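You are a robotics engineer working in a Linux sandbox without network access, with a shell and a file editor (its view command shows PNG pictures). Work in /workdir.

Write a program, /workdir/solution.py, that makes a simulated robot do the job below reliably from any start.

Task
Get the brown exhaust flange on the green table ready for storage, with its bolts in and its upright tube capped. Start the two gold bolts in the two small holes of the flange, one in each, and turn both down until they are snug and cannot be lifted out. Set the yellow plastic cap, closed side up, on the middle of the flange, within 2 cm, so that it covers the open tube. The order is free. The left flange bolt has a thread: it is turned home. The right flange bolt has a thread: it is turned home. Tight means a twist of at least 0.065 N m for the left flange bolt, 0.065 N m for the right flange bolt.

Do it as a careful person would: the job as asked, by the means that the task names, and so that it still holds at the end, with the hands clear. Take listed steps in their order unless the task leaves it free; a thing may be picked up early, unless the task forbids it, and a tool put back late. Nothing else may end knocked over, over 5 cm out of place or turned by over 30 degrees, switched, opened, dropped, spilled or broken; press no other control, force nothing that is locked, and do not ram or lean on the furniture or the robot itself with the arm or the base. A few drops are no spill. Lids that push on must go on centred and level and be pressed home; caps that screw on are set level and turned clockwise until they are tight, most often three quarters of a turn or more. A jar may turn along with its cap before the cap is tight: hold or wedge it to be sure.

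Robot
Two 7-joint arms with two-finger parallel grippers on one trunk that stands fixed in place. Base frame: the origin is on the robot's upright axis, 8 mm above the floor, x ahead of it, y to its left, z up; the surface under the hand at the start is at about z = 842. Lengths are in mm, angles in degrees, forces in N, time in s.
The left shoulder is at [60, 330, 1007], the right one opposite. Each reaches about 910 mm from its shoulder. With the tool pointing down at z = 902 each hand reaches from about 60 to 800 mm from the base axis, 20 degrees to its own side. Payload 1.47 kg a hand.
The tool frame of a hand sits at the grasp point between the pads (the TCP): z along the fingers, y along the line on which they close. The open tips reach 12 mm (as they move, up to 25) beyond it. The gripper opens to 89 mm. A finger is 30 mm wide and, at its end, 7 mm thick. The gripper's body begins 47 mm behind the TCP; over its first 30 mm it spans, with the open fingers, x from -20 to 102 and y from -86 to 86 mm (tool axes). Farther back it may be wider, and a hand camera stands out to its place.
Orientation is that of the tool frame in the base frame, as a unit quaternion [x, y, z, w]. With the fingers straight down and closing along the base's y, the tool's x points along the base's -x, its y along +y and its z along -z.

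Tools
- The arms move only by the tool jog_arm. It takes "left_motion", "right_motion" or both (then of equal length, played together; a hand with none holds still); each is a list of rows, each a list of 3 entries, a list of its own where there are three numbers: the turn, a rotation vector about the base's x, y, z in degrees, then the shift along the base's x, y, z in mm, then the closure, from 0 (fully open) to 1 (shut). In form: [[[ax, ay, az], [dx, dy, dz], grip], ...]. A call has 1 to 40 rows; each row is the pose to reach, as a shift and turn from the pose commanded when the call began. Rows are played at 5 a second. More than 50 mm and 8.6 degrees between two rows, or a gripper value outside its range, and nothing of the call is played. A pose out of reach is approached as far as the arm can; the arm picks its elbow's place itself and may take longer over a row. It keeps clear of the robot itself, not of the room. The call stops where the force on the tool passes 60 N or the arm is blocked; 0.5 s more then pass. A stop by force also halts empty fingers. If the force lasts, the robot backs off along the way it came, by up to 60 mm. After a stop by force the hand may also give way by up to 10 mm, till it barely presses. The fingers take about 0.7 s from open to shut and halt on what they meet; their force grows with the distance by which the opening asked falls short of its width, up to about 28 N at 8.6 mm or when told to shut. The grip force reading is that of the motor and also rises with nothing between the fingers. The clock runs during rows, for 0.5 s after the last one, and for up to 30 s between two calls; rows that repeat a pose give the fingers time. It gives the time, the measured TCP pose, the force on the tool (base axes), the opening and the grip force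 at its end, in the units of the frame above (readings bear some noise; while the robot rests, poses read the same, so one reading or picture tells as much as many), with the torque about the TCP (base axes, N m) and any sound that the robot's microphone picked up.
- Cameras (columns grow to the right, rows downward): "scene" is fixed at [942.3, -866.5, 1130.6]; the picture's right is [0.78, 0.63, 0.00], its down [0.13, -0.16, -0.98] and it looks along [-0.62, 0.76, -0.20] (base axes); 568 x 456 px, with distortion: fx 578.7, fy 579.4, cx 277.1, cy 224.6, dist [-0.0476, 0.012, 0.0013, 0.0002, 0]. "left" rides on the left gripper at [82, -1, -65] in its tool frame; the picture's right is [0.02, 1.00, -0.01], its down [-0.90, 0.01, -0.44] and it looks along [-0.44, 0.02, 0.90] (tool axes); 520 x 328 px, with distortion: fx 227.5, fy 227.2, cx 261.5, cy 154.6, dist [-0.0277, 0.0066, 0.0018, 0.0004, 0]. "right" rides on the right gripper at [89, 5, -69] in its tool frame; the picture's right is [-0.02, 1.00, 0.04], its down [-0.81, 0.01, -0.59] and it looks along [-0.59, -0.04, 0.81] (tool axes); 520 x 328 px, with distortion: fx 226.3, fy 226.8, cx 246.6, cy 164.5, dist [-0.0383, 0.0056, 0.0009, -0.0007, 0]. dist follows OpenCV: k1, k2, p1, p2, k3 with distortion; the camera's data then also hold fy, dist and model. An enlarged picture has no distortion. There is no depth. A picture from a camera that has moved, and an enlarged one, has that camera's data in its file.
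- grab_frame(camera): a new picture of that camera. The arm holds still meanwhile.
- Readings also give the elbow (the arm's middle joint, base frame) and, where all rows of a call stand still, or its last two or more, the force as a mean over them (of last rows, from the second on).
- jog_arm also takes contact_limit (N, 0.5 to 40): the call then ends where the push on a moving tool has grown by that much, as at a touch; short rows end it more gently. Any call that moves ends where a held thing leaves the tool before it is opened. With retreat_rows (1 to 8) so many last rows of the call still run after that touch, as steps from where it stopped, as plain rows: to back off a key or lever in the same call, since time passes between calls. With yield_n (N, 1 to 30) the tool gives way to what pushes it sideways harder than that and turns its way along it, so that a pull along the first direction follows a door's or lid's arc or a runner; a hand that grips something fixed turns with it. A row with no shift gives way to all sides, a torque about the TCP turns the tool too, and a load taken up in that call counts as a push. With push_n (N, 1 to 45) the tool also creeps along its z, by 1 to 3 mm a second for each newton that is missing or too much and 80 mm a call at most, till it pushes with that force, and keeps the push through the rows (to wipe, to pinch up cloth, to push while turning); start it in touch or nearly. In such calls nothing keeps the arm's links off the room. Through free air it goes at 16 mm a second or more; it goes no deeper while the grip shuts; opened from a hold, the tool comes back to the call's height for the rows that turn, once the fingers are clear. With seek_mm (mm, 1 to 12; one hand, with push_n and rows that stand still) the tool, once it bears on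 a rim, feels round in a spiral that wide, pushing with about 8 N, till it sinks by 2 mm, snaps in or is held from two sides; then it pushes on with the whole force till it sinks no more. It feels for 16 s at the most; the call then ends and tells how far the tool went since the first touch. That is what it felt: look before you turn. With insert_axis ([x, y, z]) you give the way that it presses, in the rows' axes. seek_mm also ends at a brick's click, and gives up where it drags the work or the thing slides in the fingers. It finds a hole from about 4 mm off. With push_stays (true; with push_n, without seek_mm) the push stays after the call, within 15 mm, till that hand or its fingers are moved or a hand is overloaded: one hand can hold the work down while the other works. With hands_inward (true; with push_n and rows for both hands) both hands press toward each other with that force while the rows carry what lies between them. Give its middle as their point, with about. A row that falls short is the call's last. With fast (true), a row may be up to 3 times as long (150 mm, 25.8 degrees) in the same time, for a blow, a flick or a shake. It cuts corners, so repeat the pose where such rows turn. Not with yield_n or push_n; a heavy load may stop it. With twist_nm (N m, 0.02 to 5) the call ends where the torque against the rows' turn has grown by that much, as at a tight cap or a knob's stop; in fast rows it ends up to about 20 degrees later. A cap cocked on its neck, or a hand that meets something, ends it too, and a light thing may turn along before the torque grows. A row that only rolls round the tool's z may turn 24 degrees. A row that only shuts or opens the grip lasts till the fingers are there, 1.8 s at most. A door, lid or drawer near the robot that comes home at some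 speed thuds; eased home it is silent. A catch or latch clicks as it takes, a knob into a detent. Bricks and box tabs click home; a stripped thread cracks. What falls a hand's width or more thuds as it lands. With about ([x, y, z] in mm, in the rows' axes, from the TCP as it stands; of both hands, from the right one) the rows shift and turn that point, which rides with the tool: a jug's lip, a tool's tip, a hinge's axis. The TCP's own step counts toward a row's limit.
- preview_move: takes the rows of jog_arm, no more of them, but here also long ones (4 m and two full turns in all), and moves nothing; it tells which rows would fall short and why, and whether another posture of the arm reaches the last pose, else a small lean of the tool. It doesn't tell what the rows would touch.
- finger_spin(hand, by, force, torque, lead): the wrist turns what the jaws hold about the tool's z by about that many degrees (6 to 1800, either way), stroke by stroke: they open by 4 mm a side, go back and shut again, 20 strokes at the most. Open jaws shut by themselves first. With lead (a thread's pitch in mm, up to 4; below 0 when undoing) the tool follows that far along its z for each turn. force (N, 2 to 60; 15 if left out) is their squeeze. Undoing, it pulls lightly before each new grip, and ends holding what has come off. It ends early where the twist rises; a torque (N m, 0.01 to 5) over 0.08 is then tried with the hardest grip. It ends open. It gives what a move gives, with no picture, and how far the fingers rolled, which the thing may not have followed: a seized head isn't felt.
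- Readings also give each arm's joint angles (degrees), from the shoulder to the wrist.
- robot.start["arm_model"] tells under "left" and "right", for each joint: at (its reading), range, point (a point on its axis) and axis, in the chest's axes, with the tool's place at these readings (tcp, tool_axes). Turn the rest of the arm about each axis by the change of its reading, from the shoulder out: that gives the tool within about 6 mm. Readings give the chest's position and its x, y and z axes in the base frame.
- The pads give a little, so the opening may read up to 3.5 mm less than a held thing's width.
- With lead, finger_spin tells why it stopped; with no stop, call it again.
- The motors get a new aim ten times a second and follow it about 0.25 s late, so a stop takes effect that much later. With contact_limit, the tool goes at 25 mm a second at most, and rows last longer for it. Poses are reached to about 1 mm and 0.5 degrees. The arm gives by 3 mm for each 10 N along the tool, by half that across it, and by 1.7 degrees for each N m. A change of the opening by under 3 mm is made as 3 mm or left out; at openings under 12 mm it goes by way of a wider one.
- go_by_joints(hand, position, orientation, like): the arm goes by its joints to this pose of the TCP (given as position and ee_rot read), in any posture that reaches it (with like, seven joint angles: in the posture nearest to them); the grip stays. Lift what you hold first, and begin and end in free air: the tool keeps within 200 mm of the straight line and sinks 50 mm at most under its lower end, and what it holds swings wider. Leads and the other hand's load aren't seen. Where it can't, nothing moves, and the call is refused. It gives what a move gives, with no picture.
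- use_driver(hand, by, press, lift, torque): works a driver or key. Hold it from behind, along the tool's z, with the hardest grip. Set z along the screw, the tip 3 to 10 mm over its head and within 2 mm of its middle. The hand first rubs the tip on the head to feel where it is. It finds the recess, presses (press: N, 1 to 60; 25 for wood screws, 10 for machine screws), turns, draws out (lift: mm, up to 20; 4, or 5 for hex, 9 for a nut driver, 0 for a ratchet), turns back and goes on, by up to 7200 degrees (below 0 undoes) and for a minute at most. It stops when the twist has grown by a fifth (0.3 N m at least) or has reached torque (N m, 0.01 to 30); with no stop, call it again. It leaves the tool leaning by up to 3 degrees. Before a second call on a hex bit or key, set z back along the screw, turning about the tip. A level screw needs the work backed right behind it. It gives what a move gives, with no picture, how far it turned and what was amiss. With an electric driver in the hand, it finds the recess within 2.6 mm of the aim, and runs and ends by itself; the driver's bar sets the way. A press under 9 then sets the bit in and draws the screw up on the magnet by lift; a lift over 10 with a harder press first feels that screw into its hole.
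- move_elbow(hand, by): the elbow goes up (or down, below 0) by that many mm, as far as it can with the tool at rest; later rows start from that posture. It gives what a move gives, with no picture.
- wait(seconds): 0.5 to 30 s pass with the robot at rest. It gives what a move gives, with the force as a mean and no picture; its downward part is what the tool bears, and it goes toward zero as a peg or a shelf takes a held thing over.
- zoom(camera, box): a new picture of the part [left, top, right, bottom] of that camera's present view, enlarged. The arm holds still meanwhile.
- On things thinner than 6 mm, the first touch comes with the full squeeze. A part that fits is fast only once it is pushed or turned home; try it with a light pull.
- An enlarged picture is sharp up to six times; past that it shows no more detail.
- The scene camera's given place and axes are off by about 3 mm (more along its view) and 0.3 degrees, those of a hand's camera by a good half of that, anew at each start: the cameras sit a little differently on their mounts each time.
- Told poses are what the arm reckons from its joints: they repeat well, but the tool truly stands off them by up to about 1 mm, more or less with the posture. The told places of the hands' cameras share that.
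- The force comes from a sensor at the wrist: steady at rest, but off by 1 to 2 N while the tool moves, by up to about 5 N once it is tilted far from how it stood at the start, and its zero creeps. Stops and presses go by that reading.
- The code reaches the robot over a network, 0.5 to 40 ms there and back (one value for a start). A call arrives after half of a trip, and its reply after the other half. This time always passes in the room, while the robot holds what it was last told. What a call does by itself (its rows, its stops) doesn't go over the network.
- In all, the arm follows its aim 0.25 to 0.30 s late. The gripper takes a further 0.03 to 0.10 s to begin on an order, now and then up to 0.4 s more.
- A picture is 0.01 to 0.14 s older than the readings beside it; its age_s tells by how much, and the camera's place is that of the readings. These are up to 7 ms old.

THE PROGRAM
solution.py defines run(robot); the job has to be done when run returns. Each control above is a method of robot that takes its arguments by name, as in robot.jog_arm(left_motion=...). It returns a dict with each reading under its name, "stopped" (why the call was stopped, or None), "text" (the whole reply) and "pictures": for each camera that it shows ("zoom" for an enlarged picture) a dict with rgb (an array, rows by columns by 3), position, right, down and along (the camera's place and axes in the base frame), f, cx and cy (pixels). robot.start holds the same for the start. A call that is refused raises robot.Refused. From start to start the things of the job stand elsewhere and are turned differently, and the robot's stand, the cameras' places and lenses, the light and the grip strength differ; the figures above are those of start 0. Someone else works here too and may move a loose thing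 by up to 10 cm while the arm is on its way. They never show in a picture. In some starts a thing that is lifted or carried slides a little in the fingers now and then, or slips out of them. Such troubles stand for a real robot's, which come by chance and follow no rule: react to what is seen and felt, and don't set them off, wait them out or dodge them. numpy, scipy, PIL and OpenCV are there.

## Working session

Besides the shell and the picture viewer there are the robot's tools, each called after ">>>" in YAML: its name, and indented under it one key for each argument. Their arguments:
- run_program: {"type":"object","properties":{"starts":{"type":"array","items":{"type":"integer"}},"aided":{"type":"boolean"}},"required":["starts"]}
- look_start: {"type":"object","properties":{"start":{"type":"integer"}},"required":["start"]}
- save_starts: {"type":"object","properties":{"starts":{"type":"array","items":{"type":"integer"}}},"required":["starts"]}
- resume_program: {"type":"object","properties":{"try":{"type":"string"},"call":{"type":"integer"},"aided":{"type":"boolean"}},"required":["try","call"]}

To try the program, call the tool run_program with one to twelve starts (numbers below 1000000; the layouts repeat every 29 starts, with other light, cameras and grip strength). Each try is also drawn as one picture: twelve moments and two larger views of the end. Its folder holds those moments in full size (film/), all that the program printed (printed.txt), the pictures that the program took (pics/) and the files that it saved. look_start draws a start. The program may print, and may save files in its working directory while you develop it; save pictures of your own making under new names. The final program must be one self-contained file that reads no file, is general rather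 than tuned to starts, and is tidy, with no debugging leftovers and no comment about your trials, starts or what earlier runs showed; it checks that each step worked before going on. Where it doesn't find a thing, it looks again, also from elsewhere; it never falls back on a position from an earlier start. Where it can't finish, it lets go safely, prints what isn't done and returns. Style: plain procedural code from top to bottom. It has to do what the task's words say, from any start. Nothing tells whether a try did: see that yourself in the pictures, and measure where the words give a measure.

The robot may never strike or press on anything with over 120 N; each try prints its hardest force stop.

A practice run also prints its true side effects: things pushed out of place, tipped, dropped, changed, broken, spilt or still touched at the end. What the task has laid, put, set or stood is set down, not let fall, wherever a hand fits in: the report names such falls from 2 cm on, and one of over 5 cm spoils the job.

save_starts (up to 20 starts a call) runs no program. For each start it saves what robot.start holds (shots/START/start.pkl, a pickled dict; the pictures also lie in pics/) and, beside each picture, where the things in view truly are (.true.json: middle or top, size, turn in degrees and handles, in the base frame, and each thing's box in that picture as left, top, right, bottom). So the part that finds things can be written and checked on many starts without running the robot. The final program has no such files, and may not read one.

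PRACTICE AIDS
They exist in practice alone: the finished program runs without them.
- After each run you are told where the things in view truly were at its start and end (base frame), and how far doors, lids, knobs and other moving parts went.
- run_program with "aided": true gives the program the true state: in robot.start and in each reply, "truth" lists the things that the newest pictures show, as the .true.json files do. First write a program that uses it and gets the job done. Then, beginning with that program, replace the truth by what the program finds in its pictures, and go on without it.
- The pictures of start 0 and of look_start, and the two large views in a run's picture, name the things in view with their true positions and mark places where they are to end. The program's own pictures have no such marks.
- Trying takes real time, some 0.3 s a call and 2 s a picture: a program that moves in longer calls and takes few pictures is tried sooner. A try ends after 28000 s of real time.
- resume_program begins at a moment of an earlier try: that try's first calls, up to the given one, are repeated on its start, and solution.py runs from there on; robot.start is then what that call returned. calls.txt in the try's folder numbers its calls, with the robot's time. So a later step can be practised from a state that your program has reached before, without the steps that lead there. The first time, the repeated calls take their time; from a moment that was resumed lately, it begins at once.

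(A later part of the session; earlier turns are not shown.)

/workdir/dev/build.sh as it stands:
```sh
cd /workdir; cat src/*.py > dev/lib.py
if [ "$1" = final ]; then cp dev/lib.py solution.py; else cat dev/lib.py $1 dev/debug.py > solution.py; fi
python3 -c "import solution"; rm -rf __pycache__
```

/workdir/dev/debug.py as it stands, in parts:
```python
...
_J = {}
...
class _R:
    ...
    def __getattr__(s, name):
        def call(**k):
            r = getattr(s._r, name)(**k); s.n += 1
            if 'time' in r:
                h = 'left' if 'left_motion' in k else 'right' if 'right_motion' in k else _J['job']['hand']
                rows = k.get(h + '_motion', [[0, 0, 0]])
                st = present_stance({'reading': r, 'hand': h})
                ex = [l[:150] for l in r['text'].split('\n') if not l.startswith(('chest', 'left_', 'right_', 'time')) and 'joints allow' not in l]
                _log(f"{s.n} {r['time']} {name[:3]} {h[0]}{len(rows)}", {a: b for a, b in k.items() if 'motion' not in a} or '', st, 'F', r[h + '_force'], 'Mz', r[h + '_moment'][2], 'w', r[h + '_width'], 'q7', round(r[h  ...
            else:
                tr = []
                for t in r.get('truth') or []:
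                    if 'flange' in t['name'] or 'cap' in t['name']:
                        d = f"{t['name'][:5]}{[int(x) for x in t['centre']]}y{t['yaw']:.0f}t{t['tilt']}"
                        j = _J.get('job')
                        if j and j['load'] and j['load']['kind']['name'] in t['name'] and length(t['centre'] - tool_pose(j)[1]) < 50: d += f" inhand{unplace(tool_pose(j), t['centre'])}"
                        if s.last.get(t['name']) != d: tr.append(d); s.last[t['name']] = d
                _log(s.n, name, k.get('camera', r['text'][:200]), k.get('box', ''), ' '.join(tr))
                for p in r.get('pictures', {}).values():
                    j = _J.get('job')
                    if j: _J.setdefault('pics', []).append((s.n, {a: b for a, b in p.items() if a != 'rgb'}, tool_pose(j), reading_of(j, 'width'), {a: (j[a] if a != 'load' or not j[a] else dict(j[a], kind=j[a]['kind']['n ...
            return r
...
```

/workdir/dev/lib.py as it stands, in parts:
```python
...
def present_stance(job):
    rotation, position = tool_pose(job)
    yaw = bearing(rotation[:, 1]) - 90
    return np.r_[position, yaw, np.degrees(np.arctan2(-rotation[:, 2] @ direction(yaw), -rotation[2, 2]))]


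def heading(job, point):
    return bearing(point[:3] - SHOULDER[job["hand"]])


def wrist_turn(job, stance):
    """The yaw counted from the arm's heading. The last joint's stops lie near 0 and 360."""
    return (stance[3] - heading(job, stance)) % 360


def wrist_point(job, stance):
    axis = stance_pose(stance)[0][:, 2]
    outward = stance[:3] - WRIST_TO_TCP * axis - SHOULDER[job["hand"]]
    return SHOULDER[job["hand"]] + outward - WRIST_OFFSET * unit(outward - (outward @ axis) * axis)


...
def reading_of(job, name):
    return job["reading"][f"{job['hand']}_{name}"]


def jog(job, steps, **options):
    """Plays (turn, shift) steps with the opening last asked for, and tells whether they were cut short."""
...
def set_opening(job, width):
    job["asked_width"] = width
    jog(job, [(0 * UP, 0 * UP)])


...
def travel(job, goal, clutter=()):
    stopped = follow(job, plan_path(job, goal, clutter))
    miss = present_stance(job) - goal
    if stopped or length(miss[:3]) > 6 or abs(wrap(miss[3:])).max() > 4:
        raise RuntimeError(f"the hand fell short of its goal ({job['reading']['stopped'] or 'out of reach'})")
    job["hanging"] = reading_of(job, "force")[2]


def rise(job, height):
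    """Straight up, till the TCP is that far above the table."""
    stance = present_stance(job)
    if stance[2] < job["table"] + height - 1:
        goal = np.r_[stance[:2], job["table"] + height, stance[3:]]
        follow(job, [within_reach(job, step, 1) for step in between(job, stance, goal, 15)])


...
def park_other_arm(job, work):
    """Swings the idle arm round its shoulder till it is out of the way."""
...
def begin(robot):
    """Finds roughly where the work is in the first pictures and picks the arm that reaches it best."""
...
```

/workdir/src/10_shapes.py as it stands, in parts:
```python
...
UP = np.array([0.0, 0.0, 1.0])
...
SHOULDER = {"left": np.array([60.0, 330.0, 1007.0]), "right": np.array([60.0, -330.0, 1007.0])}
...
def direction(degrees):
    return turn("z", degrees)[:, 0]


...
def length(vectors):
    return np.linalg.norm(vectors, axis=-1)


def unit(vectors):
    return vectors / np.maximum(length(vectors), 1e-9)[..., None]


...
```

>>> run_program:
  starts: [0,7,12,1,2,3]
  aided: true

```text
start 0: the program ran to its end; ended at 412 s after 247 calls; force stops 0; side effects: none; picture: runs/010_start0/film.png
truly, at the start (base frame, mm): exhaust flange middle [533.0, -207.0, 869.0], turned -64.0 degrees; reservoir cap middle [638.0, -404.0, 850.0], turned 90.0 degrees; fourth spark plug middle [471.0, -485.0, 979.0], turned 23.0 degrees; third spark plug middle [387.0, -521.0, 979.0], turned 23.0 degrees; second spark plug middle [303.0, -558.0, 979.0], turned 23.0 degrees; cylinder head middle [329.0, -503.0, 904.0], turned 23.0 degrees; left flange bolt middle [468.0, -251.0, 857.0], turned -48.0 degrees; right flange bolt middle [634.0, -329.0, 857.0], turned -48.0 degrees; bolt dish middle [600.0, -609.0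, 851.0], turned 46.0 degrees; bucket tappet middle [437.0, -716.0, 857.0], turned 93.0 degrees; m-ten bolt middle [685.0, -527.0, 860.0], turned 25.0 degrees; m-ten bolt middle [722.0, -507.0, 860.0], turned 67.0 degrees; bucket tappet middle [444.0, -765.0, 857.0], turned 96.0 degrees; m-ten bolt middle [724.0, -565.0, 860.0], turned 58.0 degrees
truly, at the end (base frame, mm): exhaust flange middle [532.0, -210.0, 869.0], turned -67.0 degrees; reservoir cap middle [533.0, -210.0, 905.0], turned 110.0 degrees; right flange bolt middle [555.0, -262.0, 863.0], turned 107.0 degrees; left flange bolt middle [510.0, -158.0, 863.0], turned 53.0 degrees; fourth spark plug middle [471.0, -485.0, 979.0], turned 23.0 degrees; feeler gauge middle [764.0, -174.0, 847.0], turned 100.0 degrees; third spark plug middle [387.0, -521.0, 979.0], turned 23.0 degrees; connecting rod middle [823.0, -282.0, 853.0], turned 20.0 degrees; bearing shell middle [763.0, 32.0, 851.0], turned -65.0 degrees; cylinder head middle [329.0, -503.0, 904.0], turned 23.0 degrees; m-ten bolt middle [722.0, -507.0, 860.0], turned 67.0 degrees; m-ten bolt middle [685.0, -527.0, 860.0], turned 25.0 degrees; second spark plug middle [303.0, -558.0, 979.0], turned 23.0 degrees; spanner middle [887.0, -374.0, 845.0], turned 36.0 degrees; m-ten bolt middle [774.0, -530.0, 860.0], turned 15.0 degrees; m-ten bolt middle [724.0, -565.0, 860.0], turned 58.0 degrees
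done

start 7: the program ran to its end; ended at 396 s after 221 calls; force stops 0; side effects: none; picture: runs/010_start7/film.png
truly, at the start (base frame, mm): exhaust flange middle [573.0, 123.0, 876.0], turned 78.0 degrees; reservoir cap middle [768.0, -1.0, 856.0], turned 176.0 degrees; fourth spark plug middle [610.0, -159.0, 985.0], turned 90.0 degrees; third spark plug middle [610.0, -251.0, 985.0], turned 90.0 degrees; left flange bolt middle [513.0, -24.0, 864.0], turned -5.0 degrees; cylinder head middle [570.0, -297.0, 911.0], turned 90.0 degrees; second spark plug middle [610.0, -343.0, 985.0], turned 90.0 degrees; feeler gauge middle [628.0, 242.0, 854.0], turned 165.0 degrees
truly, at the end (base frame, mm): exhaust flange middle [572.0, 120.0, 876.0], turned 73.0 degrees; reservoir cap middle [571.0, 121.0, 911.0], turned -169.0 degrees; right flange bolt middle [588.0, 175.0, 869.0], turned -166.0 degrees; left flange bolt middle [555.0, 66.0, 869.0], turned -11.0 degrees; feeler gauge middle [628.0, 242.0, 854.0], turned 165.0 degrees; fourth spark plug middle [610.0, -159.0, 985.0], turned 90.0 degrees; connecting rod middle [766.0, 224.0, 859.0], turned 98.0 degrees; first spark plug middle [610.0, -435.0, 985.0], turned 90.0 degrees; second spark plug middle [610.0, -343.0, 985.0], turned 90.0 degrees; bearing shell middle [563.0, 418.0, 857.0], turned 105.0 degrees; third spark plug middle [610.0, -251.0, 985.0], turned 90.0 degrees; cylinder head middle [570.0, -297.0, 911.0], turned 90.0 degrees; m-ten bolt middle [863.0, -27.0, 866.0], turned 63.0 degrees; m-ten bolt middle [862.0, -74.0, 866.0], turned 37.0 degrees; m-ten bolt middle [921.0, -31.0, 866.0], turned 39.0 degrees; spanner middle [973.0, 148.0, 851.0], turned 142.0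 degrees
done

start 12: the program ran to its end; ended at 433 s after 269 calls; force stops 0; side effects: none; picture: runs/010_start12/film.png
truly, at the start (base frame, mm): exhaust flange middle [597.0, -259.0, 877.0], turned 51.0 degrees; reservoir cap middle [607.0, -452.0, 857.0], turned -86.0 degrees; third spark plug middle [354.0, -467.0, 986.0], turned 42.0 degrees; second spark plug middle [286.0, -528.0, 986.0], turned 42.0 degrees; fourth spark plug middle [422.0, -405.0, 986.0], turned 42.0 degrees; first spark plug middle [218.0, -590.0, 986.0], turned 42.0 degrees; cylinder head middle [293.0, -468.0, 912.0], turned 42.0 degrees; left flange bolt middle [456.0, -271.0, 865.0], turned -51.0 degrees; bucket tappet middle [381.0, -742.0, 864.0], turned 90.0 degrees; bolt dish middle [563.0, -639.0, 858.0], turned 24.0 degrees; right flange bolt middle [617.0, -360.0, 865.0], turned -51.0 degrees; bucket tappet middle [385.0, -791.0, 864.0], turned 93.0 degrees; m-ten bolt middle [658.0, -556.0, 867.0], turned 36.0 degrees; bearing shell middle [750.0, -69.0, 859.0], turned 0.0 degrees; tappet tray middle [337.0, -814.0, 860.0], turned 92.0 degrees
truly, at the end (base frame, mm): exhaust flange middle [596.0, -258.0, 877.0], turned 46.0 degrees; reservoir cap middle [597.0, -258.0, 912.0], turned -26.0 degrees; left flange bolt middle [556.0, -299.0, 870.0], turned 36.0 degrees; right flange bolt middle [636.0, -218.0, 870.0], turned 85.0 degrees; fourth spark plug middle [422.0, -405.0, 986.0], turned 42.0 degrees; connecting rod middle [768.0, -313.0, 860.0], turned 41.0 degrees; feeler gauge middle [813.0, -159.0, 855.0], turned 108.0 degrees; bearing shell middle [750.0, -69.0, 859.0], turned 0.0 degrees; third spark plug middle [354.0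, -467.0, 986.0], turned 42.0 degrees; m-ten bolt middle [658.0, -556.0, 867.0], turned 36.0 degrees; m-ten bolt middle [709.0, -542.0, 867.0], turned 95.0 degrees; cylinder head middle [293.0, -468.0, 912.0], turned 42.0 degrees; m-ten bolt middle [696.0, -594.0, 867.0], turned 63.0 degrees; m-ten bolt middle [740.0, -581.0, 867.0], turned -7.0 degrees; spanner middle [879.0, -469.0, 852.0], turned 28.0 degrees; second spark plug middle [286.0, -528.0, 986.0], turned 42.0 degrees
done

start 1: the program ran to its end; ended at 358 s after 260 calls; force stops 1, the hardest at 60 N; side effects: none; picture: runs/010_start1/film.png
truly, at the start (base frame, mm): exhaust flange middle [641.0, -59.0, 881.0], turned 22.0 degrees; reservoir cap middle [606.0, -434.0, 862.0], turned -115.0 degrees; fourth spark plug middle [508.0, -351.0, 991.0], turned 46.0 degrees; third spark plug middle [444.0, -417.0, 991.0], turned 46.0 degrees; second spark plug middle [380.0, -483.0, 991.0], turned 46.0 degrees; cylinder head middle [384.0, -422.0, 916.0], turned 46.0 degrees; left flange bolt middle [509.0, -165.0, 869.0], turned -41.0 degrees; first spark plug middle [316.0, -549.0, 991.0], turned 46.0 degrees; right flange bolt middle [683.0, -225.0, 869.0], turned -41.0 degrees; bucket tappet middle [528.0, -622.0, 869.0], turned 90.0 degrees; bolt dish middle [687.0, -517.0, 863.0], turned 58.0 degrees; m-ten bolt middle [753.0, -413.0, 872.0], turned 22.0 degrees; feeler gauge middle [744.0, 1.0, 859.0], turned -28.0 degrees; bucket tappet middle [533.0, -671.0, 869.0], turned 93.0 degrees; m-ten bolt middle [804.0, -374.0, 872.0], turned 20.0 degrees
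truly, at the end (base frame, mm): exhaust flange middle [641.0, -61.0, 881.0], turned 20.0 degrees; reservoir cap middle [642.0, -61.0, 917.0], turned -79.0 degrees; left flange bolt middle [588.0, -81.0, 875.0], turned 58.0 degrees; feeler gauge middle [744.0, 1.0, 859.0], turned -28.0 degrees; right flange bolt middle [683.0, -225.0, 869.0], turned -41.0 degrees; bearing shell middle [824.0, 97.0, 863.0], turned -132.0 degrees; connecting rod middle [868.0, -223.0, 865.0], turned 51.0 degrees; fourth spark plug middle [508.0, -357.0, 991.0], turned 48.0 degrees; m-ten bolt middle [804.0, -374.0, 872.0], turned 20.0 degrees; m-ten bolt middle [753.0, -413.0, 872.0], turned 22.0 degrees; third spark plug middle [446.0, -425.0, 991.0], turned 48.0 degrees; m-ten bolt middle [825.0, -420.0, 872.0], turned 89.0 degrees; spanner middle [976.0, -292.0, 857.0], turned 84.0 degrees; m-ten bolt middle [795.0, -457.0, 872.0], turned 15.0 degrees; shop rag middle [1056.0, 20.0, 854.0], its own corners [[1099.0, -117.0, 854.0], [1192.0, 57.0, 855.0], [1017.0, 151.0, 854.0], [925.0, -23.0, 855.0]], 100% lying open; cylinder head middle [386.0, -432.0, 916.0], turned 48.0 degrees
looking over the table: the hand fell short of its goal (out of reach)
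feeling the height: the hand met something on its way down
feeling the height: the hand met something on its way down
feeling the height: the hand met something on its way down
feeling the height: the hand met something on its way down
first bolt: the hand fell short of its goal (out of reach)
first bolt: the hand fell short of its goal (stopped in row 11 (right hand): the arm was blocked (forearm on something outside); the commanded pose is now the measured one)
first bolt: the hand fell short of its goal (stopped in row 4 (right hand): the arm was blocked (forearm on something outside); the commanded pose is now the measured one)
first bolt: the hand fell short of its goal (stopped in row 4 (right hand): the arm was blocked (forearm on something outside); the commanded pose is now the measured one)
first bolt: the hand fell short of its goal (stopped in row 4 (right hand): the arm was blocked (forearm on something outside); the commanded pose is now the measured one)
first bolt: the hand fell short of its goal (stopped in row 4 (right hand): the arm was blocked (forearm on something outside); the commanded pose is now the measured one)
first bolt: the hand fell short of its goal (stopped in row 4 (right hand): the arm was blocked (forearm on something outside); the commanded pose is now the measured one)
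first bolt: the hand fell short of its goal (stopped in row 4 (right hand): the arm was blocked (forearm on something outside); the commanded pose is now the measured one)
second bolt: the hand fell short of its goal (stopped in row 4 (right hand): the arm was blocked (forearm on something outside); the commanded pose is now the measured one)
second bolt: the hand fell short of its goal (stopped in row 5 (right hand): the arm was blocked (forearm on something outside); the commanded pose is now the measured one)
second bolt: the hand fell short of its goal (stopped in row 5 (right hand): the arm was blocked (forearm on something outside); the commanded pose is now the measured one)
second bolt: the hand met something on its way down
second bolt: the hand met something on its way down
second bolt: the hand met something on its way down
second bolt: the thread did not catch
not done: first bolt

start 2: the program ran to its end; ended at 571 s after 393 calls; force stops 0; side effects: stud flange was pushed out of place; stud flange hangs over the edge; picture: runs/010_start2/film.png
truly, at the start (base frame, mm): exhaust flange middle [600.0, -226.0, 869.0], turned -116.0 degrees; reservoir cap middle [645.0, -461.0, 850.0], turned -75.0 degrees; fourth spark plug middle [528.0, -512.0, 979.0], turned 38.0 degrees; third spark plug middle [455.0, -568.0, 979.0], turned 38.0 degrees; second spark plug middle [382.0, -624.0, 979.0], turned 38.0 degrees; cylinder head middle [394.0, -564.0, 904.0], turned 38.0 degrees; first spark plug middle [309.0, -680.0, 979.0], turned 38.0 degrees; left flange bolt middle [457.0, -286.0, 857.0], turned -45.0 degrees; right flange bolt middle [627.0, -357.0, 857.0], turned -45.0 degrees; bolt dish middle [603.0, -642.0,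 851.0], turned 33.0 degrees; m-ten bolt middle [688.0, -543.0, 860.0], turned 49.0 degrees; m-ten bolt middle [728.0, -516.0, 860.0], turned 49.0 degrees; m-ten bolt middle [732.0, -598.0, 860.0], turned 69.0 degrees; m-ten bolt middle [763.0, -546.0, 860.0], turned 17.0 degrees; bucket tappet middle [536.0, -835.0, 857.0], turned 54.0 degrees
truly, at the end (base frame, mm): exhaust flange middle [461.0, -216.0, 869.0], turned 25.0 degrees; reservoir cap middle [461.0, -216.0, 905.0], turned -74.0 degrees; right flange bolt middle [409.0, -240.0, 863.0], turned -110.0 degrees; left flange bolt middle [513.0, -192.0, 863.0], turned -113.0 degrees; fourth spark plug middle [528.0, -512.0, 979.0], turned 38.0 degrees; feeler gauge middle [692.0, -141.0, 847.0], turned 77.0 degrees; third spark plug middle [455.0, -568.0, 979.0], turned 38.0 degrees; cylinder head middle [394.0, -564.0, 904.0], turned 38.0 degrees; bearing shell middle [732.0, 10.0, 851.0], turned 42.0 degrees; second spark plug middle [382.0, -624.0, 979.0], turned 38.0 degrees; connecting rod middle [831.0, -344.0, 853.0], turned 62.0 degrees; m-ten bolt middle [688.0, -543.0, 860.0], turned 49.0 degrees; m-ten bolt middle [728.0, -516.0, 860.0], turned 49.0 degrees
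second bolt: the bolt's collar is not down on the plate
second bolt: the bolt's collar is not down on the plate
second bolt: the bolt's collar is not down on the plate
second bolt: the bolt's collar is not down on the plate
cap: the cap is no longer where it was
done

start 3: the program ran to its end; ended at 441 s after 242 calls; force stops 0; side effects: none; picture: runs/010_start3/film.png
truly, at the start (base frame, mm): exhaust flange middle [622.0, -197.0, 871.0], turned 163.0 degrees; reservoir cap middle [693.0, -459.0, 851.0], turned 17.0 degrees; fourth spark plug middle [469.0, -477.0, 980.0], turned 36.0 degrees; third spark plug middle [395.0, -531.0, 980.0], turned 36.0 degrees; second spark plug middle [321.0, -586.0, 980.0], turned 36.0 degrees; cylinder head middle [334.0, -526.0, 906.0], turned 36.0 degrees; left flange bolt middle [481.0, -255.0, 859.0], turned -48.0 degrees; first spark plug middle [247.0, -640.0, 980.0], turned 36.0 degrees; right flange bolt middle [646.0, -335.0, 859.0], turned -48.0 degrees; bearing shell middle [760.0, 25.0, 853.0], turned 85.0 degrees; bolt dish middle [622.0, -624.0, 852.0], turned 81.0 degrees; m-ten bolt middle [716.0, -539.0, 861.0], turned 52.0 degrees; m-ten bolt middle [746.0, -503.0, 861.0], turned 69.0 degrees
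truly, at the end (base frame, mm): exhaust flange middle [620.0, -198.0, 871.0], turned 156.0 degrees; reservoir cap middle [621.0, -198.0, 906.0], turned 49.0 degrees; left flange bolt middle [672.0, -221.0, 864.0], turned 43.0 degrees; right flange bolt middle [568.0, -175.0, 864.0], turned -107.0 degrees; connecting rod middle [778.0, -307.0, 854.0], turned 27.0 degrees; feeler gauge middle [824.0, -162.0, 849.0], turned 56.0 degrees; fourth spark plug middle [469.0, -477.0, 980.0], turned 36.0 degrees; bearing shell middle [760.0, 25.0, 853.0], turned 85.0 degrees; m-ten bolt middle [746.0, -503.0, 861.0], turned 69.0 degrees; m-ten bolt middle [716.0, -539.0, 861.0], turned 52.0 degrees; third spark plug middle [395.0, -531.0, 980.0], turned 36.0 degrees; m-ten bolt middle [777.0, -548.0, 861.0], turned 19.0 degrees; spanner middle [917.0, -442.0, 847.0], turned 21.0 degrees; m-ten bolt middle [735.0, -586.0, 861.0], turned 45.0 degrees
done
```

```bash
cd /workdir && cat > dev/lg.sh <<'EOF'
# usage: lg.sh RUN from to [width]
sed -n "$2,$3p" /workdir/runs/$1/log.txt | sed -e "s/stopped in row/STOP/; s/ (right hand)//; s/ (left hand)//; s/  */ /g; s/\[ /[/g; s/{'contact_limit': \([0-9.]*\)}/cl\1/; s/{'twist_nm': \([0-9.]*\)}/tw/; s/, /,/g; s/out of reach,approached as far as the arm can/OOR/; s/zoom [a-z]* \[[0-9,]*\]/zoom/" | cut -c1-${4:-150}
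EOF
sh dev/lg.sh 010_start1 1 60 230
```

```text
> search_flange (350,0) 1000 [839. 847. 855.] = (<[637 -58 855] y24.0 t0.0>,0.59) 
1 5.9 jog l7 [368.2 300.3 1117.1 34.9 -0. ] F [0.3,0.0,0.4] Mz 0.0 w 88.8 q7 -133 el 1282 
> park_other_arm [632. -245. 861.] = None 
2 7.9 jog r7 [631.9 -246. 1087.2 -21.3 -0.1] F [-0.2,-0.3,-0.2] Mz 0.0 w 88.8 q7 -132 el 1230 
3 grab_frame right exhau[641,-59,881]y22t0 reser[606,-434,862]y-115t0 right[683,-225,869]y-41t0 left [509,-165,869]y-41t0
4 10.3 jog r9 [632.4 -244.2 1087.2 -81.8 0.1] F [-0.1,-0.2,-0.1] Mz 0.01 w 88.8 q7 -74 el 1238 
5 grab_frame right 
6 12.7 jog r9 [631.2 -245. 1086.9 -141.7 -0.1] F [-0.1,-0.1,-0.2] Mz 0.0 w 88.8 q7 -18 el 1248 
7 grab_frame right 
8 14.9 jog r8 [632.8 -245.2 1086.4 -201.6 0.2] F [0.0,-0.3,-0.1] Mz 0.01 w 88.8 q7 41 el 1248 
9 grab_frame right 
10 17.3 jog r9 [631.2 -244.7 1087.4 -261.5 0.1] F [-0.2,-0.1,0.0] Mz 0.0 w 88.8 q7 101 el 1249 
11 grab_frame right 
12 19.7 jog r9 [632.1 -244.8 1087.3 38.4 -0.1] F [-0.1,-0.2,-0.1] Mz 0.0 w 88.8 q7 161 el 1249 
13 grab_frame right 
> search_flange [631.9 -246. 1087.2] 330 [837. 847. 857.] = (<[640.9 -54. 847. ] y24.0 t0.0>,0.70) 
14 22.4 jog r6 [624.4 -77.5 1086.3 63.8 -0.2] F [-0.5,-0.2,0.0] Mz 0.0 w 88.8 q7 161 el 1171 ['right hand OOR: row 5 (row 5: joint 1 at its end (1 is at the shoulder); short by 11.0 mm and 2.0 degrees)']
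! measure_flange RuntimeError('the hand fell short of its goal (out of reach)')
15 23.9 wai r1 {'seconds': 1} [624.5 -77.7 1086.3 63.8 -0.2] F [-0.3,-0.1,-0.1] Mz 0.01 w 88.8 q7 161 el 1171 
16 26.4 jog r6 [631.7 -244.2 1087. 38.3 0.1] F [-0.1,-0.1,0.0] Mz 0.01 w 88.8 q7 175 el 1201 
17 grab_frame right 
18 29.4 jog r8 [632. -246.1 1087.4 -261.6 -0.1] F [-0.3,-0.1,-0.1] Mz 0.01 w 88.8 q7 117 el 1190 
19 grab_frame right 
20 31.8 jog r9 [632.4 -244.9 1086.7 -201.4 -0.2] F [-0.1,-0.4,-0.3] Mz 0.02 w 88.8 q7 59 el 1176 
21 grab_frame right 
22 34.2 jog r9 [631.9 -245.1 1087.1 -141.4 0.2] F [-0.1,0.0,-0.2] Mz 0.01 w 88.8 q7 0 el 1166 
23 grab_frame right 
24 36.4 jog r8 [631.9 -244.7 1087.4 -81.7 0.2] F [-0.2,-0.1,-0.3] Mz 0.01 w 88.8 q7 -59 el 1157 
25 grab_frame right 
26 38.8 jog r9 [632. -245.2 1086.9 -21.5 -0.3] F [-0.2,-0.1,-0.1] Mz 0.0 w 88.8 q7 -118 el 1151 
27 grab_frame right 
> search_flange [631.7 -244.2 1087. ] 330 [837. 847. 857.] = (<[640.7 -55.2 847. ] y24.0 t0.0>,0.71) 
28 41.8 jog r7 [571.6 -41.2 1056.1 -10.8 0.2] F [-0.3,-0.5,-0.2] Mz 0.01 w 88.8 q7 -108 el 1141 
29 42.8 wai r1 {'seconds': 0.5} [571.5 -41.2 1056.5 -10.8 0.2] F [-0.3,-0.1,-0.1] Mz 0.01 w 88.8 q7 -108 el 1141 
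30 zoom 
31 46.2 jog r14 [625.9 -66.2 1057.2 -109. -0.2] F [-0.4,0.0,-0.1] Mz 0.01 w 88.8 q7 -22 el 1152 
32 47.2 wai r1 {'seconds': 0.5} [626.3 -66.4 1057. -108.8 -0.2] F [-0.4,0.0,-0.2] Mz 0.0 w 88.8 q7 -22 el 1152 
33 zoom 
34 50.4 jog r13 [644.6 -108.3 1058. -206.3 -0.1] F [-0.5,-0.1,-0.1] Mz 0.0 w 88.8 q7 70 el 1158 
35 51.4 wai r1 {'seconds': 0.5} [644.6 -108. 1057.9 -206.2 -0.2] F [-0.3,0.0,-0.1] Mz 0.0 w 88.8 q7 70 el 1157 
36 zoom 
37 54.6 jog r13 [626. -65.9 1056.6 64.8 0.3] F [-0.3,0.0,-0.1] Mz 0.01 w 88.8 q7 162 el 1166 
38 55.6 wai r1 {'seconds': 0.5} [626. -65.8 1056.5 64.8 0.3] F [-0.3,-0.1,-0.1] Mz 0.0 w 88.8 q7 162 el 1166 
39 zoom 
> measure_flange [6] = True <[640.4 -59.1 852.2] y22.3 t0.1> sup 0.90 me [0.44,-0.4,0.63,-0.16,-0.07,0.25] sc 1.0018 table 852.2
> search_cylinder_head [631.7 -244.2 1087. ] 852.17 = (<[379.7 -421.2 852.2] y45.0 t0.0>,0.61) 
40 62.3 jog r21 [587.1 -80.2 941.4 -154.5 0.1] F [-0.2,-0.1,-0.1] Mz 0.0 w 16.6 q7 37 el 1104 ['the right forearm leant on something,up to 6 N']
41 zoom 
> see_flange [587.6 -80.8 907.2] = 0.21 <[640.5 -59. 852.2] y22.4 t0.1> sup 0.97
42 63.6 jog r8 cl5 [588. -78.7 938.4 -154.2 0.8] F [0.0,-0.1,0.0] Mz 0.01 w 16.6 q7 37 el 1104 ['the right forearm leant on something,up to 58 N','hardest press of base,trunk or arm so far: 44 N','stops so far: 1','STOP 4: the arm
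! feel_height RuntimeError('the hand met something on its way down')
43 64.4 jog r1 [587.1 -78. 947.1 -154.2 0.8] F [-0.2,-0.2,-0.3] Mz 0.0 w 16.6 q7 37 el 1106 ['the right forearm leant on something,up to 6 N','hardest press of base,trunk or arm so far: 44 N','stops so far: 1']
44 65.9 wai r1 {'seconds': 1} [587. -77.7 947.3 -154.2 0.8] F [-0.1,-0.1,-0.2] Mz 0.0 w 16.6 q7 37 el 1106 ['hardest press of base,trunk or arm so far: 44 N','stops so far: 1']
45 66.9 jog r2 [588.4 -80.4 941.3 -154.7 0.1] F [-0.3,-0.1,-0.2] Mz 0.02 w 16.6 q7 37 el 1105 ['hardest press of base,trunk or arm so far: 44 N','stops so far: 1']
46 zoom 
> see_flange [587.7 -80.7 907.2] = 0.15 <[640.5 -59.1 852.2] y22.3 t0.1> sup 0.97
47 68.4 jog r8 cl5 [587.2 -76.7 935.8 -154.3 0.9] F [-0.3,-0.2,-0.3] Mz 0.02 w 16.6 q7 37 el 1104 ['the right forearm leant on something,up to 51 N','hardest press of base,trunk or arm so far: 44 N','stops so far: 2','STOP 5: the 
! feel_height RuntimeError('the hand met something on its way down')
48 69.1 jog r1 [587.6 -76.7 946. -154.3 0.8] F [-0.3,-0.1,-0.3] Mz 0.0 w 16.6 q7 37 el 1108 ['the right forearm leant on something,up to 12 N','hardest press of base,trunk or arm so far: 44 N','stops so far: 2']
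49 70.6 wai r1 {'seconds': 1} [587.6 -76.4 946.2 -154.3 0.9] F [-0.2,-0.1,-0.3] Mz 0.0 w 16.6 q7 37 el 1108 ['hardest press of base,trunk or arm so far: 44 N','stops so far: 2']
```

```bash
cd /workdir && grep -n "fit_bolt\|snug\|catch\|exhau\|see_bolt_in" runs/010_start2/log.txt | cut -c1-170
```

```text
5:3 grab_frame right  exhau[600, -226, 869]y-116t0 reser[645, -461, 850]y-75t0 right[627, -357, 857]y-45t0 left [457, -286, 857]y-45t0
70:> catch_thread 1 = True 
72:57 zoom right [60, 26, 393, 236] exhau[599, -226, 869]y-116t0 right[624, -175, 877]y160t0
75:> see_bolt_in_hole 1 = <[ 624.9 -175.8  861.1] y-19.9 t0.0> sup 0.93
135:> snug 1 0.00 = False 
156:> snug 1 0.00 = True 
158:139 zoom right [93, 85, 345, 244] exhau[568, -185, 869]y-170t0 right[624, -175, 863]y55t0
162:> see_bolt_in_hole 1 = <[ 624.2 -175.2  847.4] y-4.7 t0.0> sup 0.91
163:> fit_bolt 1 = None 
195:> catch_thread -1 = True 
197:166 zoom right [86, 104, 364, 280] exhau[567, -185, 869]y-171t0 left [511, -194, 877]y102t0
200:> see_bolt_in_hole -1 = <[ 511.6 -194.3  861.2] y-18.3 t0.0> sup 0.95
254:> snug -1 0.01 = False 
272:> snug -1 0.00 = True 
274:239 zoom right [150, 79, 404, 240] exhau[556, -228, 869]y142t0 left [511, -192, 863]y3t0 right[600, -263, 863]y7t0
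281:> see_bolt_in_hole -1 = <[ 510.3 -188.1  854.4] y8.1 t0.0> sup 0.57
282:! fit_bolt RuntimeError("the bolt's collar is not down on the plate")
292:> see_bolt_in_hole -1 = <[ 511.2 -192.5  847.4] y3.3 t0.0> sup 0.89
311:> snug -1 0.00 = True 
313:269 zoom right [148, 91, 396, 247] exhau[533, -245, 869]y113t0 left [511, -192, 863]y-25t0 right[555, -298, 863]y-22t0
317:> see_bolt_in_hole -1 = None sup 0.36
318:! fit_bolt RuntimeError("the bolt's collar is not down on the plate")
328:> see_bolt_in_hole -1 = <[ 511.4 -192.8  847.4] y34.5 t0.0> sup 0.92
348:> snug -1 0.01 = True 
350:298 zoom right [119, 100, 363, 254] exhau[503, -249, 869]y81t0 left [512, -193, 863]y-58t0 right[493, -305, 863]y-54t0
354:> see_bolt_in_hole -1 = None sup 0.33
355:! fit_bolt RuntimeError("the bolt's collar is not down on the plate")
365:> see_bolt_in_hole -1 = <[ 512.7 -193.4  847.3] y62.2 t0.0> sup 0.92
387:> snug -1 0.01 = True 
389:329 zoom right [117, 100, 361, 253] exhau[477, -237, 869]y52t0 left [512, -193, 863]y-86t0 right[442, -282, 863]y-83t0
396:> see_bolt_in_hole -1 = None sup 0.55
397:! fit_bolt RuntimeError("the bolt's collar is not down on the plate")
407:> see_bolt_in_hole -1 = <[ 512.7 -193.3  847.2] y33.4 t0.0> sup 0.92
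427:> snug -1 0.00 = True 
429:360 zoom right [80, 75, 340, 239] exhau[461, -216, 869]y25t0 left [513, -192, 863]y-113t0 right[409, -240, 863]y-110t0
433:> see_bolt_in_hole -1 = <[ 512.7 -192.4  847.2] y7.0 t0.0> sup 0.91
434:> fit_bolt -1 = None 
```

```bash
cd /workdir && sh dev/lg.sh 010_start2 108 156 | sed -e 's/ el .*//; s/ q7.*//; s/ jog//' | awk '{$2=""; print}'; for s in 0 7 12 3; do echo; echo S$s; grep -B22 "^> snug.*True" runs/010_start$s/log.txt | awk '/twist/{printf "\n|tw "} /jog/{for(i=1;i<=NF;i++) if($i=="Mz") printf "%s ", $(i+1)} /snug/{printf " %s\n",$NF}' | grep -v "^$" | tail -8; done
```

```text
91  r15 [625. -176.5 898.3 -19.9 -0.1] F [-0.4,-0.1,0.1] Mz 0.01 w 24.8
92  r1 [625.1 -176.3 898.3 -19.9 -0.1] F [-0.3,0.4,0.0] Mz 0.01 w 16.8
93  r14 tw [624.6 -176. 897.4 40.1 -0.1] F [0.3,0.0,0.1] Mz 0.02 w 16.8
94  r1 [624.6 -176. 897.3 40.1 -0.3] F [-0.4,-0.5,0.1] Mz 0.01 w 24.8
95  r15 [624.7 -176.1 897.2 -19.6 -0.1] F [-0.2,0.0,-0.1] Mz 0.01 w 24.8
96  r1 [624.7 -176.1 897.3 -19.6 -0.1] F [-0.1,0.2,-0.1] Mz 0.02 w 16.8
97  r14 tw [624.3 -176.2 896.2 39.6 -0.2] F [0.1,0.4,2.5] Mz 0.01 w 16.8
98  r1 [624.2 -176.6 895.1 40. -0.1] F [-0.2,0.1,0.0] Mz 0.01 w 24.8
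99  r15 [624.2 -176.3 895.6 -20. -0.2] F [-0.4,0.0,-0.2] Mz 0.0 w 24.8
100  r1 [624.3 -176.4 895.6 -19.9 -0.2] F [-0.2,-0.5,-0.1] Mz 0.01 w 16.8
101  r14 tw [624.4 -176.4 894.6 40.2 -0.3] F [-0.1,0.3,0.0] Mz 0.02 w 16.8
102  r1 [624.4 -176.4 894.6 40.3 -0.3] F [-0.4,0.2,0.0] Mz 0.01 w 24.8
103  r15 [624.7 -176.3 894.2 -19.5 -0.1] F [-0.4,-0.1,-0.5] Mz 0.0 w 24.8
104  r1 [624.8 -176.3 894.4 -19.5 -0.1] F [-0.2,-0.2,-0.4] Mz 0.0 w 16.8
105  r38 tw [624.5 -176.2 893.5 53.5 -0.2] F [-0.6,0.2,0.2] Mz -0.06 w 16.8
106  r3 [624.5 -176.2 893.5 51.2 -0.2] F [-0.2,-0.2,0.0] Mz 0.07 w 16.8
107  r3 [624.5 -176.2 893.5 49. -0.2] F [-0.2,0.0,-0.1] Mz 0.07 w 16.8
108  r3 [624.8 -176.6 893.5 46.2 -0.2] F [0.0,-0.1,0.0] Mz 0.06 w 16.8
109  r3 [624.9 -176.5 893.5 44. -0.2] F [0.2,-0.2,-0.3] Mz 0.07 w 16.8
110  r3 [625. -176.5 893.5 41.5 -0.1] F [-0.1,-0.3,-0.1] Mz 0.08 w 16.8
111  r3 [624.5 -176.3 893.5 39. -0.1] F [0.4,-0.5,-0.1] Mz 0.08 w 16.8
112  r3 [624.6 -176.4 893.5 37. -0.1] F [-0.1,-0.2,-0.2] Mz 0.09 w 16.8
113  r3 [624.8 -176.6 893.5 34.3 -0.1] F [-0.1,-0.5,-0.2] Mz 0.06 w 16.8
114  r3 [624.8 -176.4 893.5 32. -0.1] F [0.7,-0.9,2.2] Mz 0.07 w 16.8
115  r3 [624.9 -175.8 893.5 29.7 -0.3] F [-0.1,-0.6,4.1] Mz 0.1 w 16.8
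116  r1 [624.1 -176. 893.5 29.7 -0.3] F [0.2,0.7,0.3] Mz 0.05 w 16.8
117  r1 [624.9 -176.7 893.4 29.5 -0.2] F [-0.4,0.0,-0.1] Mz 0.01 w 24.8
>  1 0.00 = False
118  r1 [624.9 -176.7 893.5 29.7 -0.3] F [-0.3,0.2,-0.2] Mz 0.01 w 24.8
119  r15 [624.5 -176.6 893.9 -30.6 -0. ] F [-0.5,-0.1,0.1] Mz 0.0 w 24.8
120  r1 [624.3 -176.5 893.9 -30.6 -0.4] F [-0.8,0.3,0.1] Mz 0.01 w 16.8
121  r37 tw [624.8 -176.7 893.8 -32.2 -0.5] F [-0.3,0.4,-0.2] Mz -0.05 w 17.2
122  r3 [625. -176.8 893.8 -34. -0.5] F [-0.3,-0.2,0.0] Mz 0.06 w 17.2
123  r3 [625. -176.8 893.8 -36.5 -0.5] F [-0.4,-0.4,0.0] Mz 0.06 w 17.2
124  r3 [624.3 -176.9 893.8 -39. -0.5] F [-0.1,-0.6,0.1] Mz 0.06 w 17.2
125  r3 [624.4 -177.2 893.8 -41.3 -0.5] F [0.0,-0.6,0.1] Mz 0.08 w 17.2
126  r3 [624.4 -177.4 893.8 -43.9 -0.5] F [0.1,-0.6,-0.1] Mz 0.08 w 17.2
127  r3 [625.1 -177.1 893.7 -46.2 -0.4] F [-0.3,-1.1,0.2] Mz 0.05 w 17.2
128  r3 [624.7 -176.6 893.7 -48.4 -0.5] F [0.1,-0.5,-0.2] Mz 0.06 w 17.2
129  r3 [624.7 -176.8 893.7 -50.9 -0.6] F [-0.4,-0.5,-0.1] Mz 0.07 w 17.2
130  r3 [625. -177.2 893.7 -53.5 -0.5] F [0.0,-0.7,2.7] Mz 0.09 w 17.2
131  r3 [625. -176.6 893.7 -55.8 -0.5] F [0.1,-0.9,3.6] Mz 0.1 w 17.2
132  r3 [624.7 -176.7 893.7 -58.2 -0.5] F [0.3,-0.5,4.8] Mz 0.1 w 17.2
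133  r3 [625.1 -175.9 893.9 -60.6 -0.4] F [-1.3,-1.3,8.1] Mz 0.11 w 17.2
134  r3 [625.2 -175.7 893.9 -62.9 -0.5] F [0.4,0.1,9.4] Mz 0.11 w 17.2
135  r3 [625.5 -175. 893.7 -65.2 -0.4] F [0.2,-0.2,10.5] Mz 0.14 w 17.2
136  r1 [624.4 -176.1 893.6 -65.5 -0.4] F [0.3,1.2,0.6] Mz -0.01 w 17.2
137  r1 [624.6 -176.6 893.4 -65.5 -0.5] F [-0.5,-0.1,0.1] Mz 0.01 w 24.8
>  1 0.00 = True

S0
|tw 0.0 0.0 -0.01 -0.01 
|tw 0.0 0.0 0.0 0.01 
|tw -0.09 0.07 0.07 0.1 0.11 0.09 0.1 0.14 0.13 0.0  True
0.0 0.01 
|tw 0.0 0.01 0.0 0.0 
|tw -0.01 0.0 0.01 0.0 
|tw 0.02 0.01 0.0 0.01 
|tw -0.08 0.08 0.09 0.09 0.11 0.12 0.12 0.01  True

S7
|tw 0.02 0.01 -0.01 -0.01 
|tw -0.01 0.01 0.0 0.01 
|tw -0.08 0.07 0.08 0.09 0.08 0.17 0.13 -0.01  True
0.0 0.0 
|tw 0.01 0.01 -0.01 0.0 
|tw -0.01 -0.01 -0.01 0.0 
|tw 0.0 0.0 0.01 0.01 
|tw -0.07 0.07 0.08 0.06 0.06 0.16 0.13 -0.02  True

S12
|tw -0.01 0.0 0.02 0.0 
|tw 0.01 0.0 0.0 -0.01 
|tw -0.03 0.04 0.04 0.06 0.06 0.06 0.21 0.14 0.01  True
0.01 
|tw 0.02 0.01 0.0 0.01 
|tw 0.0 0.01 0.0 0.01 
|tw 0.01 0.0 0.0 0.0 
|tw -0.04 0.05 0.05 0.05 0.06 0.07 0.16 0.17 0.01  True

S3
|tw 0.02 0.0 0.0 0.01 
|tw 0.01 0.0 -0.01 0.0 
|tw -0.06 0.07 0.06 0.08 0.1 0.1 0.1 0.09 0.13 0.12 0.0  True
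0.0 
|tw -0.01 0.0 0.01 0.01 
|tw 0.01 0.0 0.0 0.01 
|tw 0.0 0.0 -0.01 0.0 
|tw -0.08 0.08 0.07 0.07 0.09 0.08 0.13 0.11 0.0  True
```

```bash
cd /workdir && python3 - <<'EOF'
def sub(path, old, new):
    s=open(path).read(); assert s.count(old)==1,(path,old,s.count(old)); open(path,'w').write(s.replace(old,new))
sub('/workdir/dev/debug.py',"'q7', round(r[h + '_joint angles'][6])","'q', [round(q) for q in r[h + '_joint angles']]")
EOF
cat > dev/x_snug.py <<'EOF'
def run(robot):
    job = dict(robot=robot, reading=robot.start, hand='right', asked_width=0, load=None); _J['job']=job
    job.update(mount_error=0,table=0,flange=None,cylinder_head=None,mount=None)
    def tr():
        r=robot.zoom(camera='right',box=[100,60,420,260])
        return [(t['name'][:5],t['centre'][:2],t['yaw']) for t in r['truth'] if 'flange' in t['name']]
    def pr(tag): print(tag, present_stance(job)[:4], reading_of(job,'force'), reading_of(job,'moment')[2], reading_of(job,'width'), [l for l in job['reading']['text'].split('\n') if 'sound' in l or 'heard' in l])
    print(tr())
    jog(job, [(0*UP,0*UP)]*6, push_n=28); pr('push'); print(tr())
    for k in range(12):
        jog(job, [(-1.2*UP,0*UP)]+[(-2.4*UP,0*UP)]*2); pr(k)
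        if k%3==2: print(tr())
    jog(job, [(0*UP,0*UP)]*6, push_n=1); pr('rel'); print(tr())
    set_opening(job,25); pr('open'); print(tr())
EOF
sh dev/build.sh dev/x_snug.py
```

```text
(no output)
```

>>> resume_program:
  try: "010_start2"
  call: 105
  aided: true

```text
start 2: the program ran to its end; ended at 213 s after 23 calls; force stops 0; side effects: the hand isn't clear of stud flange; picture: runs/011_start2/film.png
truly, at the start (base frame, mm): exhaust flange middle [600.0, -226.0, 869.0], turned -116.0 degrees; reservoir cap middle [645.0, -461.0, 850.0], turned -75.0 degrees; fourth spark plug middle [528.0, -512.0, 979.0], turned 38.0 degrees; third spark plug middle [455.0, -568.0, 979.0], turned 38.0 degrees; second spark plug middle [382.0, -624.0, 979.0], turned 38.0 degrees; cylinder head middle [394.0, -564.0, 904.0], turned 38.0 degrees; first spark plug middle [309.0, -680.0, 979.0], turned 38.0 degrees; left flange bolt middle [457.0, -286.0, 857.0], turned -45.0 degrees; right flange bolt middle [627.0, -357.0, 857.0], turned -45.0 degrees; bolt dish middle [603.0, -642.0, 851.0], turned 33.0 degrees; m-ten bolt middle [688.0, -543.0, 860.0], turned 49.0 degrees; m-ten bolt middle [728.0, -516.0, 860.0], turned 49.0 degrees; m-ten bolt middle [732.0, -598.0, 860.0], turned 69.0 degrees; m-ten bolt middle [763.0, -546.0, 860.0], turned 17.0 degrees; bucket tappet middle [536.0, -835.0, 857.0], turned 54.0 degrees
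truly, at the end (base frame, mm): exhaust flange middle [581.0, -213.0, 869.0], turned -139.0 degrees; reservoir cap middle [645.0, -461.0, 850.0], turned -75.0 degrees; right flange bolt middle [624.0, -176.0, 863.0], turned 87.0 degrees; feeler gauge middle [692.0, -141.0, 847.0], turned 77.0 degrees; left flange bolt middle [457.0, -286.0, 857.0], turned -45.0 degrees; bearing shell middle [732.0, 10.0, 851.0], turned 42.0 degrees; connecting rod middle [831.0, -344.0, 853.0], turned 62.0 degrees; m-ten bolt middle [728.0, -516.0, 860.0], turned 49.0 degrees; fourth spark plug middle [528.0, -512.0, 979.0], turned 38.0 degrees; m-ten bolt middle [688.0, -543.0, 860.0], turned 49.0 degrees; shop rag middle [1015.0, -136.0, 843.0], its own corners [[1049.0, -275.0, 843.0], [1153.0, -108.0, 843.0], [984.0, -2.0, 843.0], [881.0, -170.0, 843.0]], 100% lying open; m-ten bolt middle [763.0, -546.0, 860.0], turned 17.0 degrees; spanner middle [943.0, -444.0, 845.0], turned 30.0 degrees; m-ten bolt middle [732.0, -598.0, 860.0], turned 69.0 degrees
[('exhau', [596.0, -227.0], -119.0), ('right', [623.0, -177.0], 113.0), ('left ', [457.0, -286.0], -45.0)]
push [ 629.8 -174.   893.2   53.6] [-2.5, -1.6, 27.7] -0.02 16.8 []
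[('exhau', [602.0, -224.0], -119.0), ('right', [629.0, -174.0], 113.0), ('left ', [457.0, -286.0], -45.0)]
0 [ 629.9 -174.   893.1   51.4] [-3.6, -1.5, 28.1] 0.07 16.8 []
1 [ 630. -174.  893.   49.] [-4.0, -0.9, 27.9] 0.06 16.8 []
2 [ 630.2 -174.   892.9   46.4] [-3.4, -1.3, 27.3] 0.09 16.8 []
[('exhau', [602.0, -224.0], -119.0), ('right', [630.0, -174.0], 107.0), ('left ', [457.0, -286.0], -45.0)]
3 [ 630.7 -173.9  892.6   44.4] [0.5, -0.3, 24.9] 0.2 17.2 []
4 [ 630.5 -173.9  892.4   41.8] [0.3, -0.2, 24.9] 0.19 17.2 []
5 [ 630.3 -174.1  892.2   39.6] [0.7, -0.4, 25.0] 0.21 17.2 []
[('exhau', [598.0, -221.0], -124.0), ('right', [630.0, -174.0], 101.0), ('left ', [457.0, -286.0], -45.0)]
6 [ 630.3 -173.8  891.6   36.8] [1.2, -0.2, 23.6] 0.18 17.2 []
7 [ 630.3 -174.   891.5   34.8] [-1.7, -0.5, 24.6] 0.17 17.2 []
8 [ 630.1 -174.1  891.3   32.2] [0.1, -1.0, 24.1] 0.21 17.2 []
[('exhau', [592.0, -217.0], -131.0), ('right', [630.0, -174.0], 94.0), ('left ', [457.0, -286.0], -45.0)]
9 [ 630.4 -173.9  891.2   29.9] [-1.5, -1.1, 24.5] 0.17 17.2 []
10 [ 630.3 -174.3  891.2   27.5] [-1.2, -0.3, 22.1] 0.16 17.2 []
11 [ 630.8 -174.4  891.1   25.1] [0.1, -0.7, 22.7] 0.18 17.2 []
[('exhau', [588.0, -212.0], -138.0), ('right', [630.0, -174.0], 87.0), ('left ', [457.0, -286.0], -45.0)]
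rel [ 625.4 -175.8  891.2   25. ] [1.2, 0.5, 2.8] 0.03 17.2 []
[('exhau', [581.0, -213.0], -139.0), ('right', [624.0, -176.0], 87.0), ('left ', [457.0, -286.0], -45.0)]
open [ 624.9 -176.3  889.4   25. ] [-0.3, 0.2, 0.0] 0.0 25.2 []
[('exhau', [581.0, -213.0], -139.0), ('right', [624.0, -176.0], 87.0), ('left ', [457.0, -286.0], -45.0)]
```

```bash
cd /workdir && cat > dev/x_post.py <<'EOF'
def run(robot):
    job, work = begin(robot)
    park_other_arm(job, work)
    def pr(tag):
        st=present_stance(job); sh=SHOULDER[job['hand']]; e=np.array(reading_of(job,'elbow'))-sh; line=unit(wrist_point(job,st)-sh); side=unit(np.cross(UP,line))
        print(tag, 'r',round(length((st[:3]-sh)[:2])), 'hd',round(heading(job,st)), 'w',round(wrist_turn(job,st)),'l',round(st[4]), [round(q) for q in reading_of(job,'joint angles')], 'sw',round(np.degrees(np.arctan2(e@side,e@np.cross(line,side)))))
    pr('start')
    rise(job,320)
    st=present_stance(job); q=reading_of(job,'joint angles'); sg=robot.start['arm_model'][job['hand']]['axis'][0][2]
    job['reading']=robot.go_by_joints(hand=job['hand'],position=reading_of(job,'position'),orientation=reading_of(job,'ee_rot'),like=[float(sg*heading(job,st)),q[1],0,q[3],0,q[5],q[6]])
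    pr('canon')
    sh=SHOULDER[job['hand']]; h0=heading(job,work)
    for r,hd,w,l in [(590,0,30,0),(590,0,330,0),(600,20,200,0),(380,0,30,0),(450,25,330,0),(450,-15,100,0),(600,0,180,0),(700,0,180,45),(500,0,180,60),(500,0,90,60),(500,0,270,60),(450,0,180,-35),(500,0,90,-35),(550,10,180,0)]:
        try: travel(job,np.r_[(sh+r*direction(h0+hd))[:2],1150,h0+hd+w,l])
        except RuntimeError as e: print([l[:200] for l in job['reading']['text'].split('\n') if 'reach' in l])
        pr('')
EOF
sh dev/build.sh dev/x_post.py
```

```text
(no output)
```

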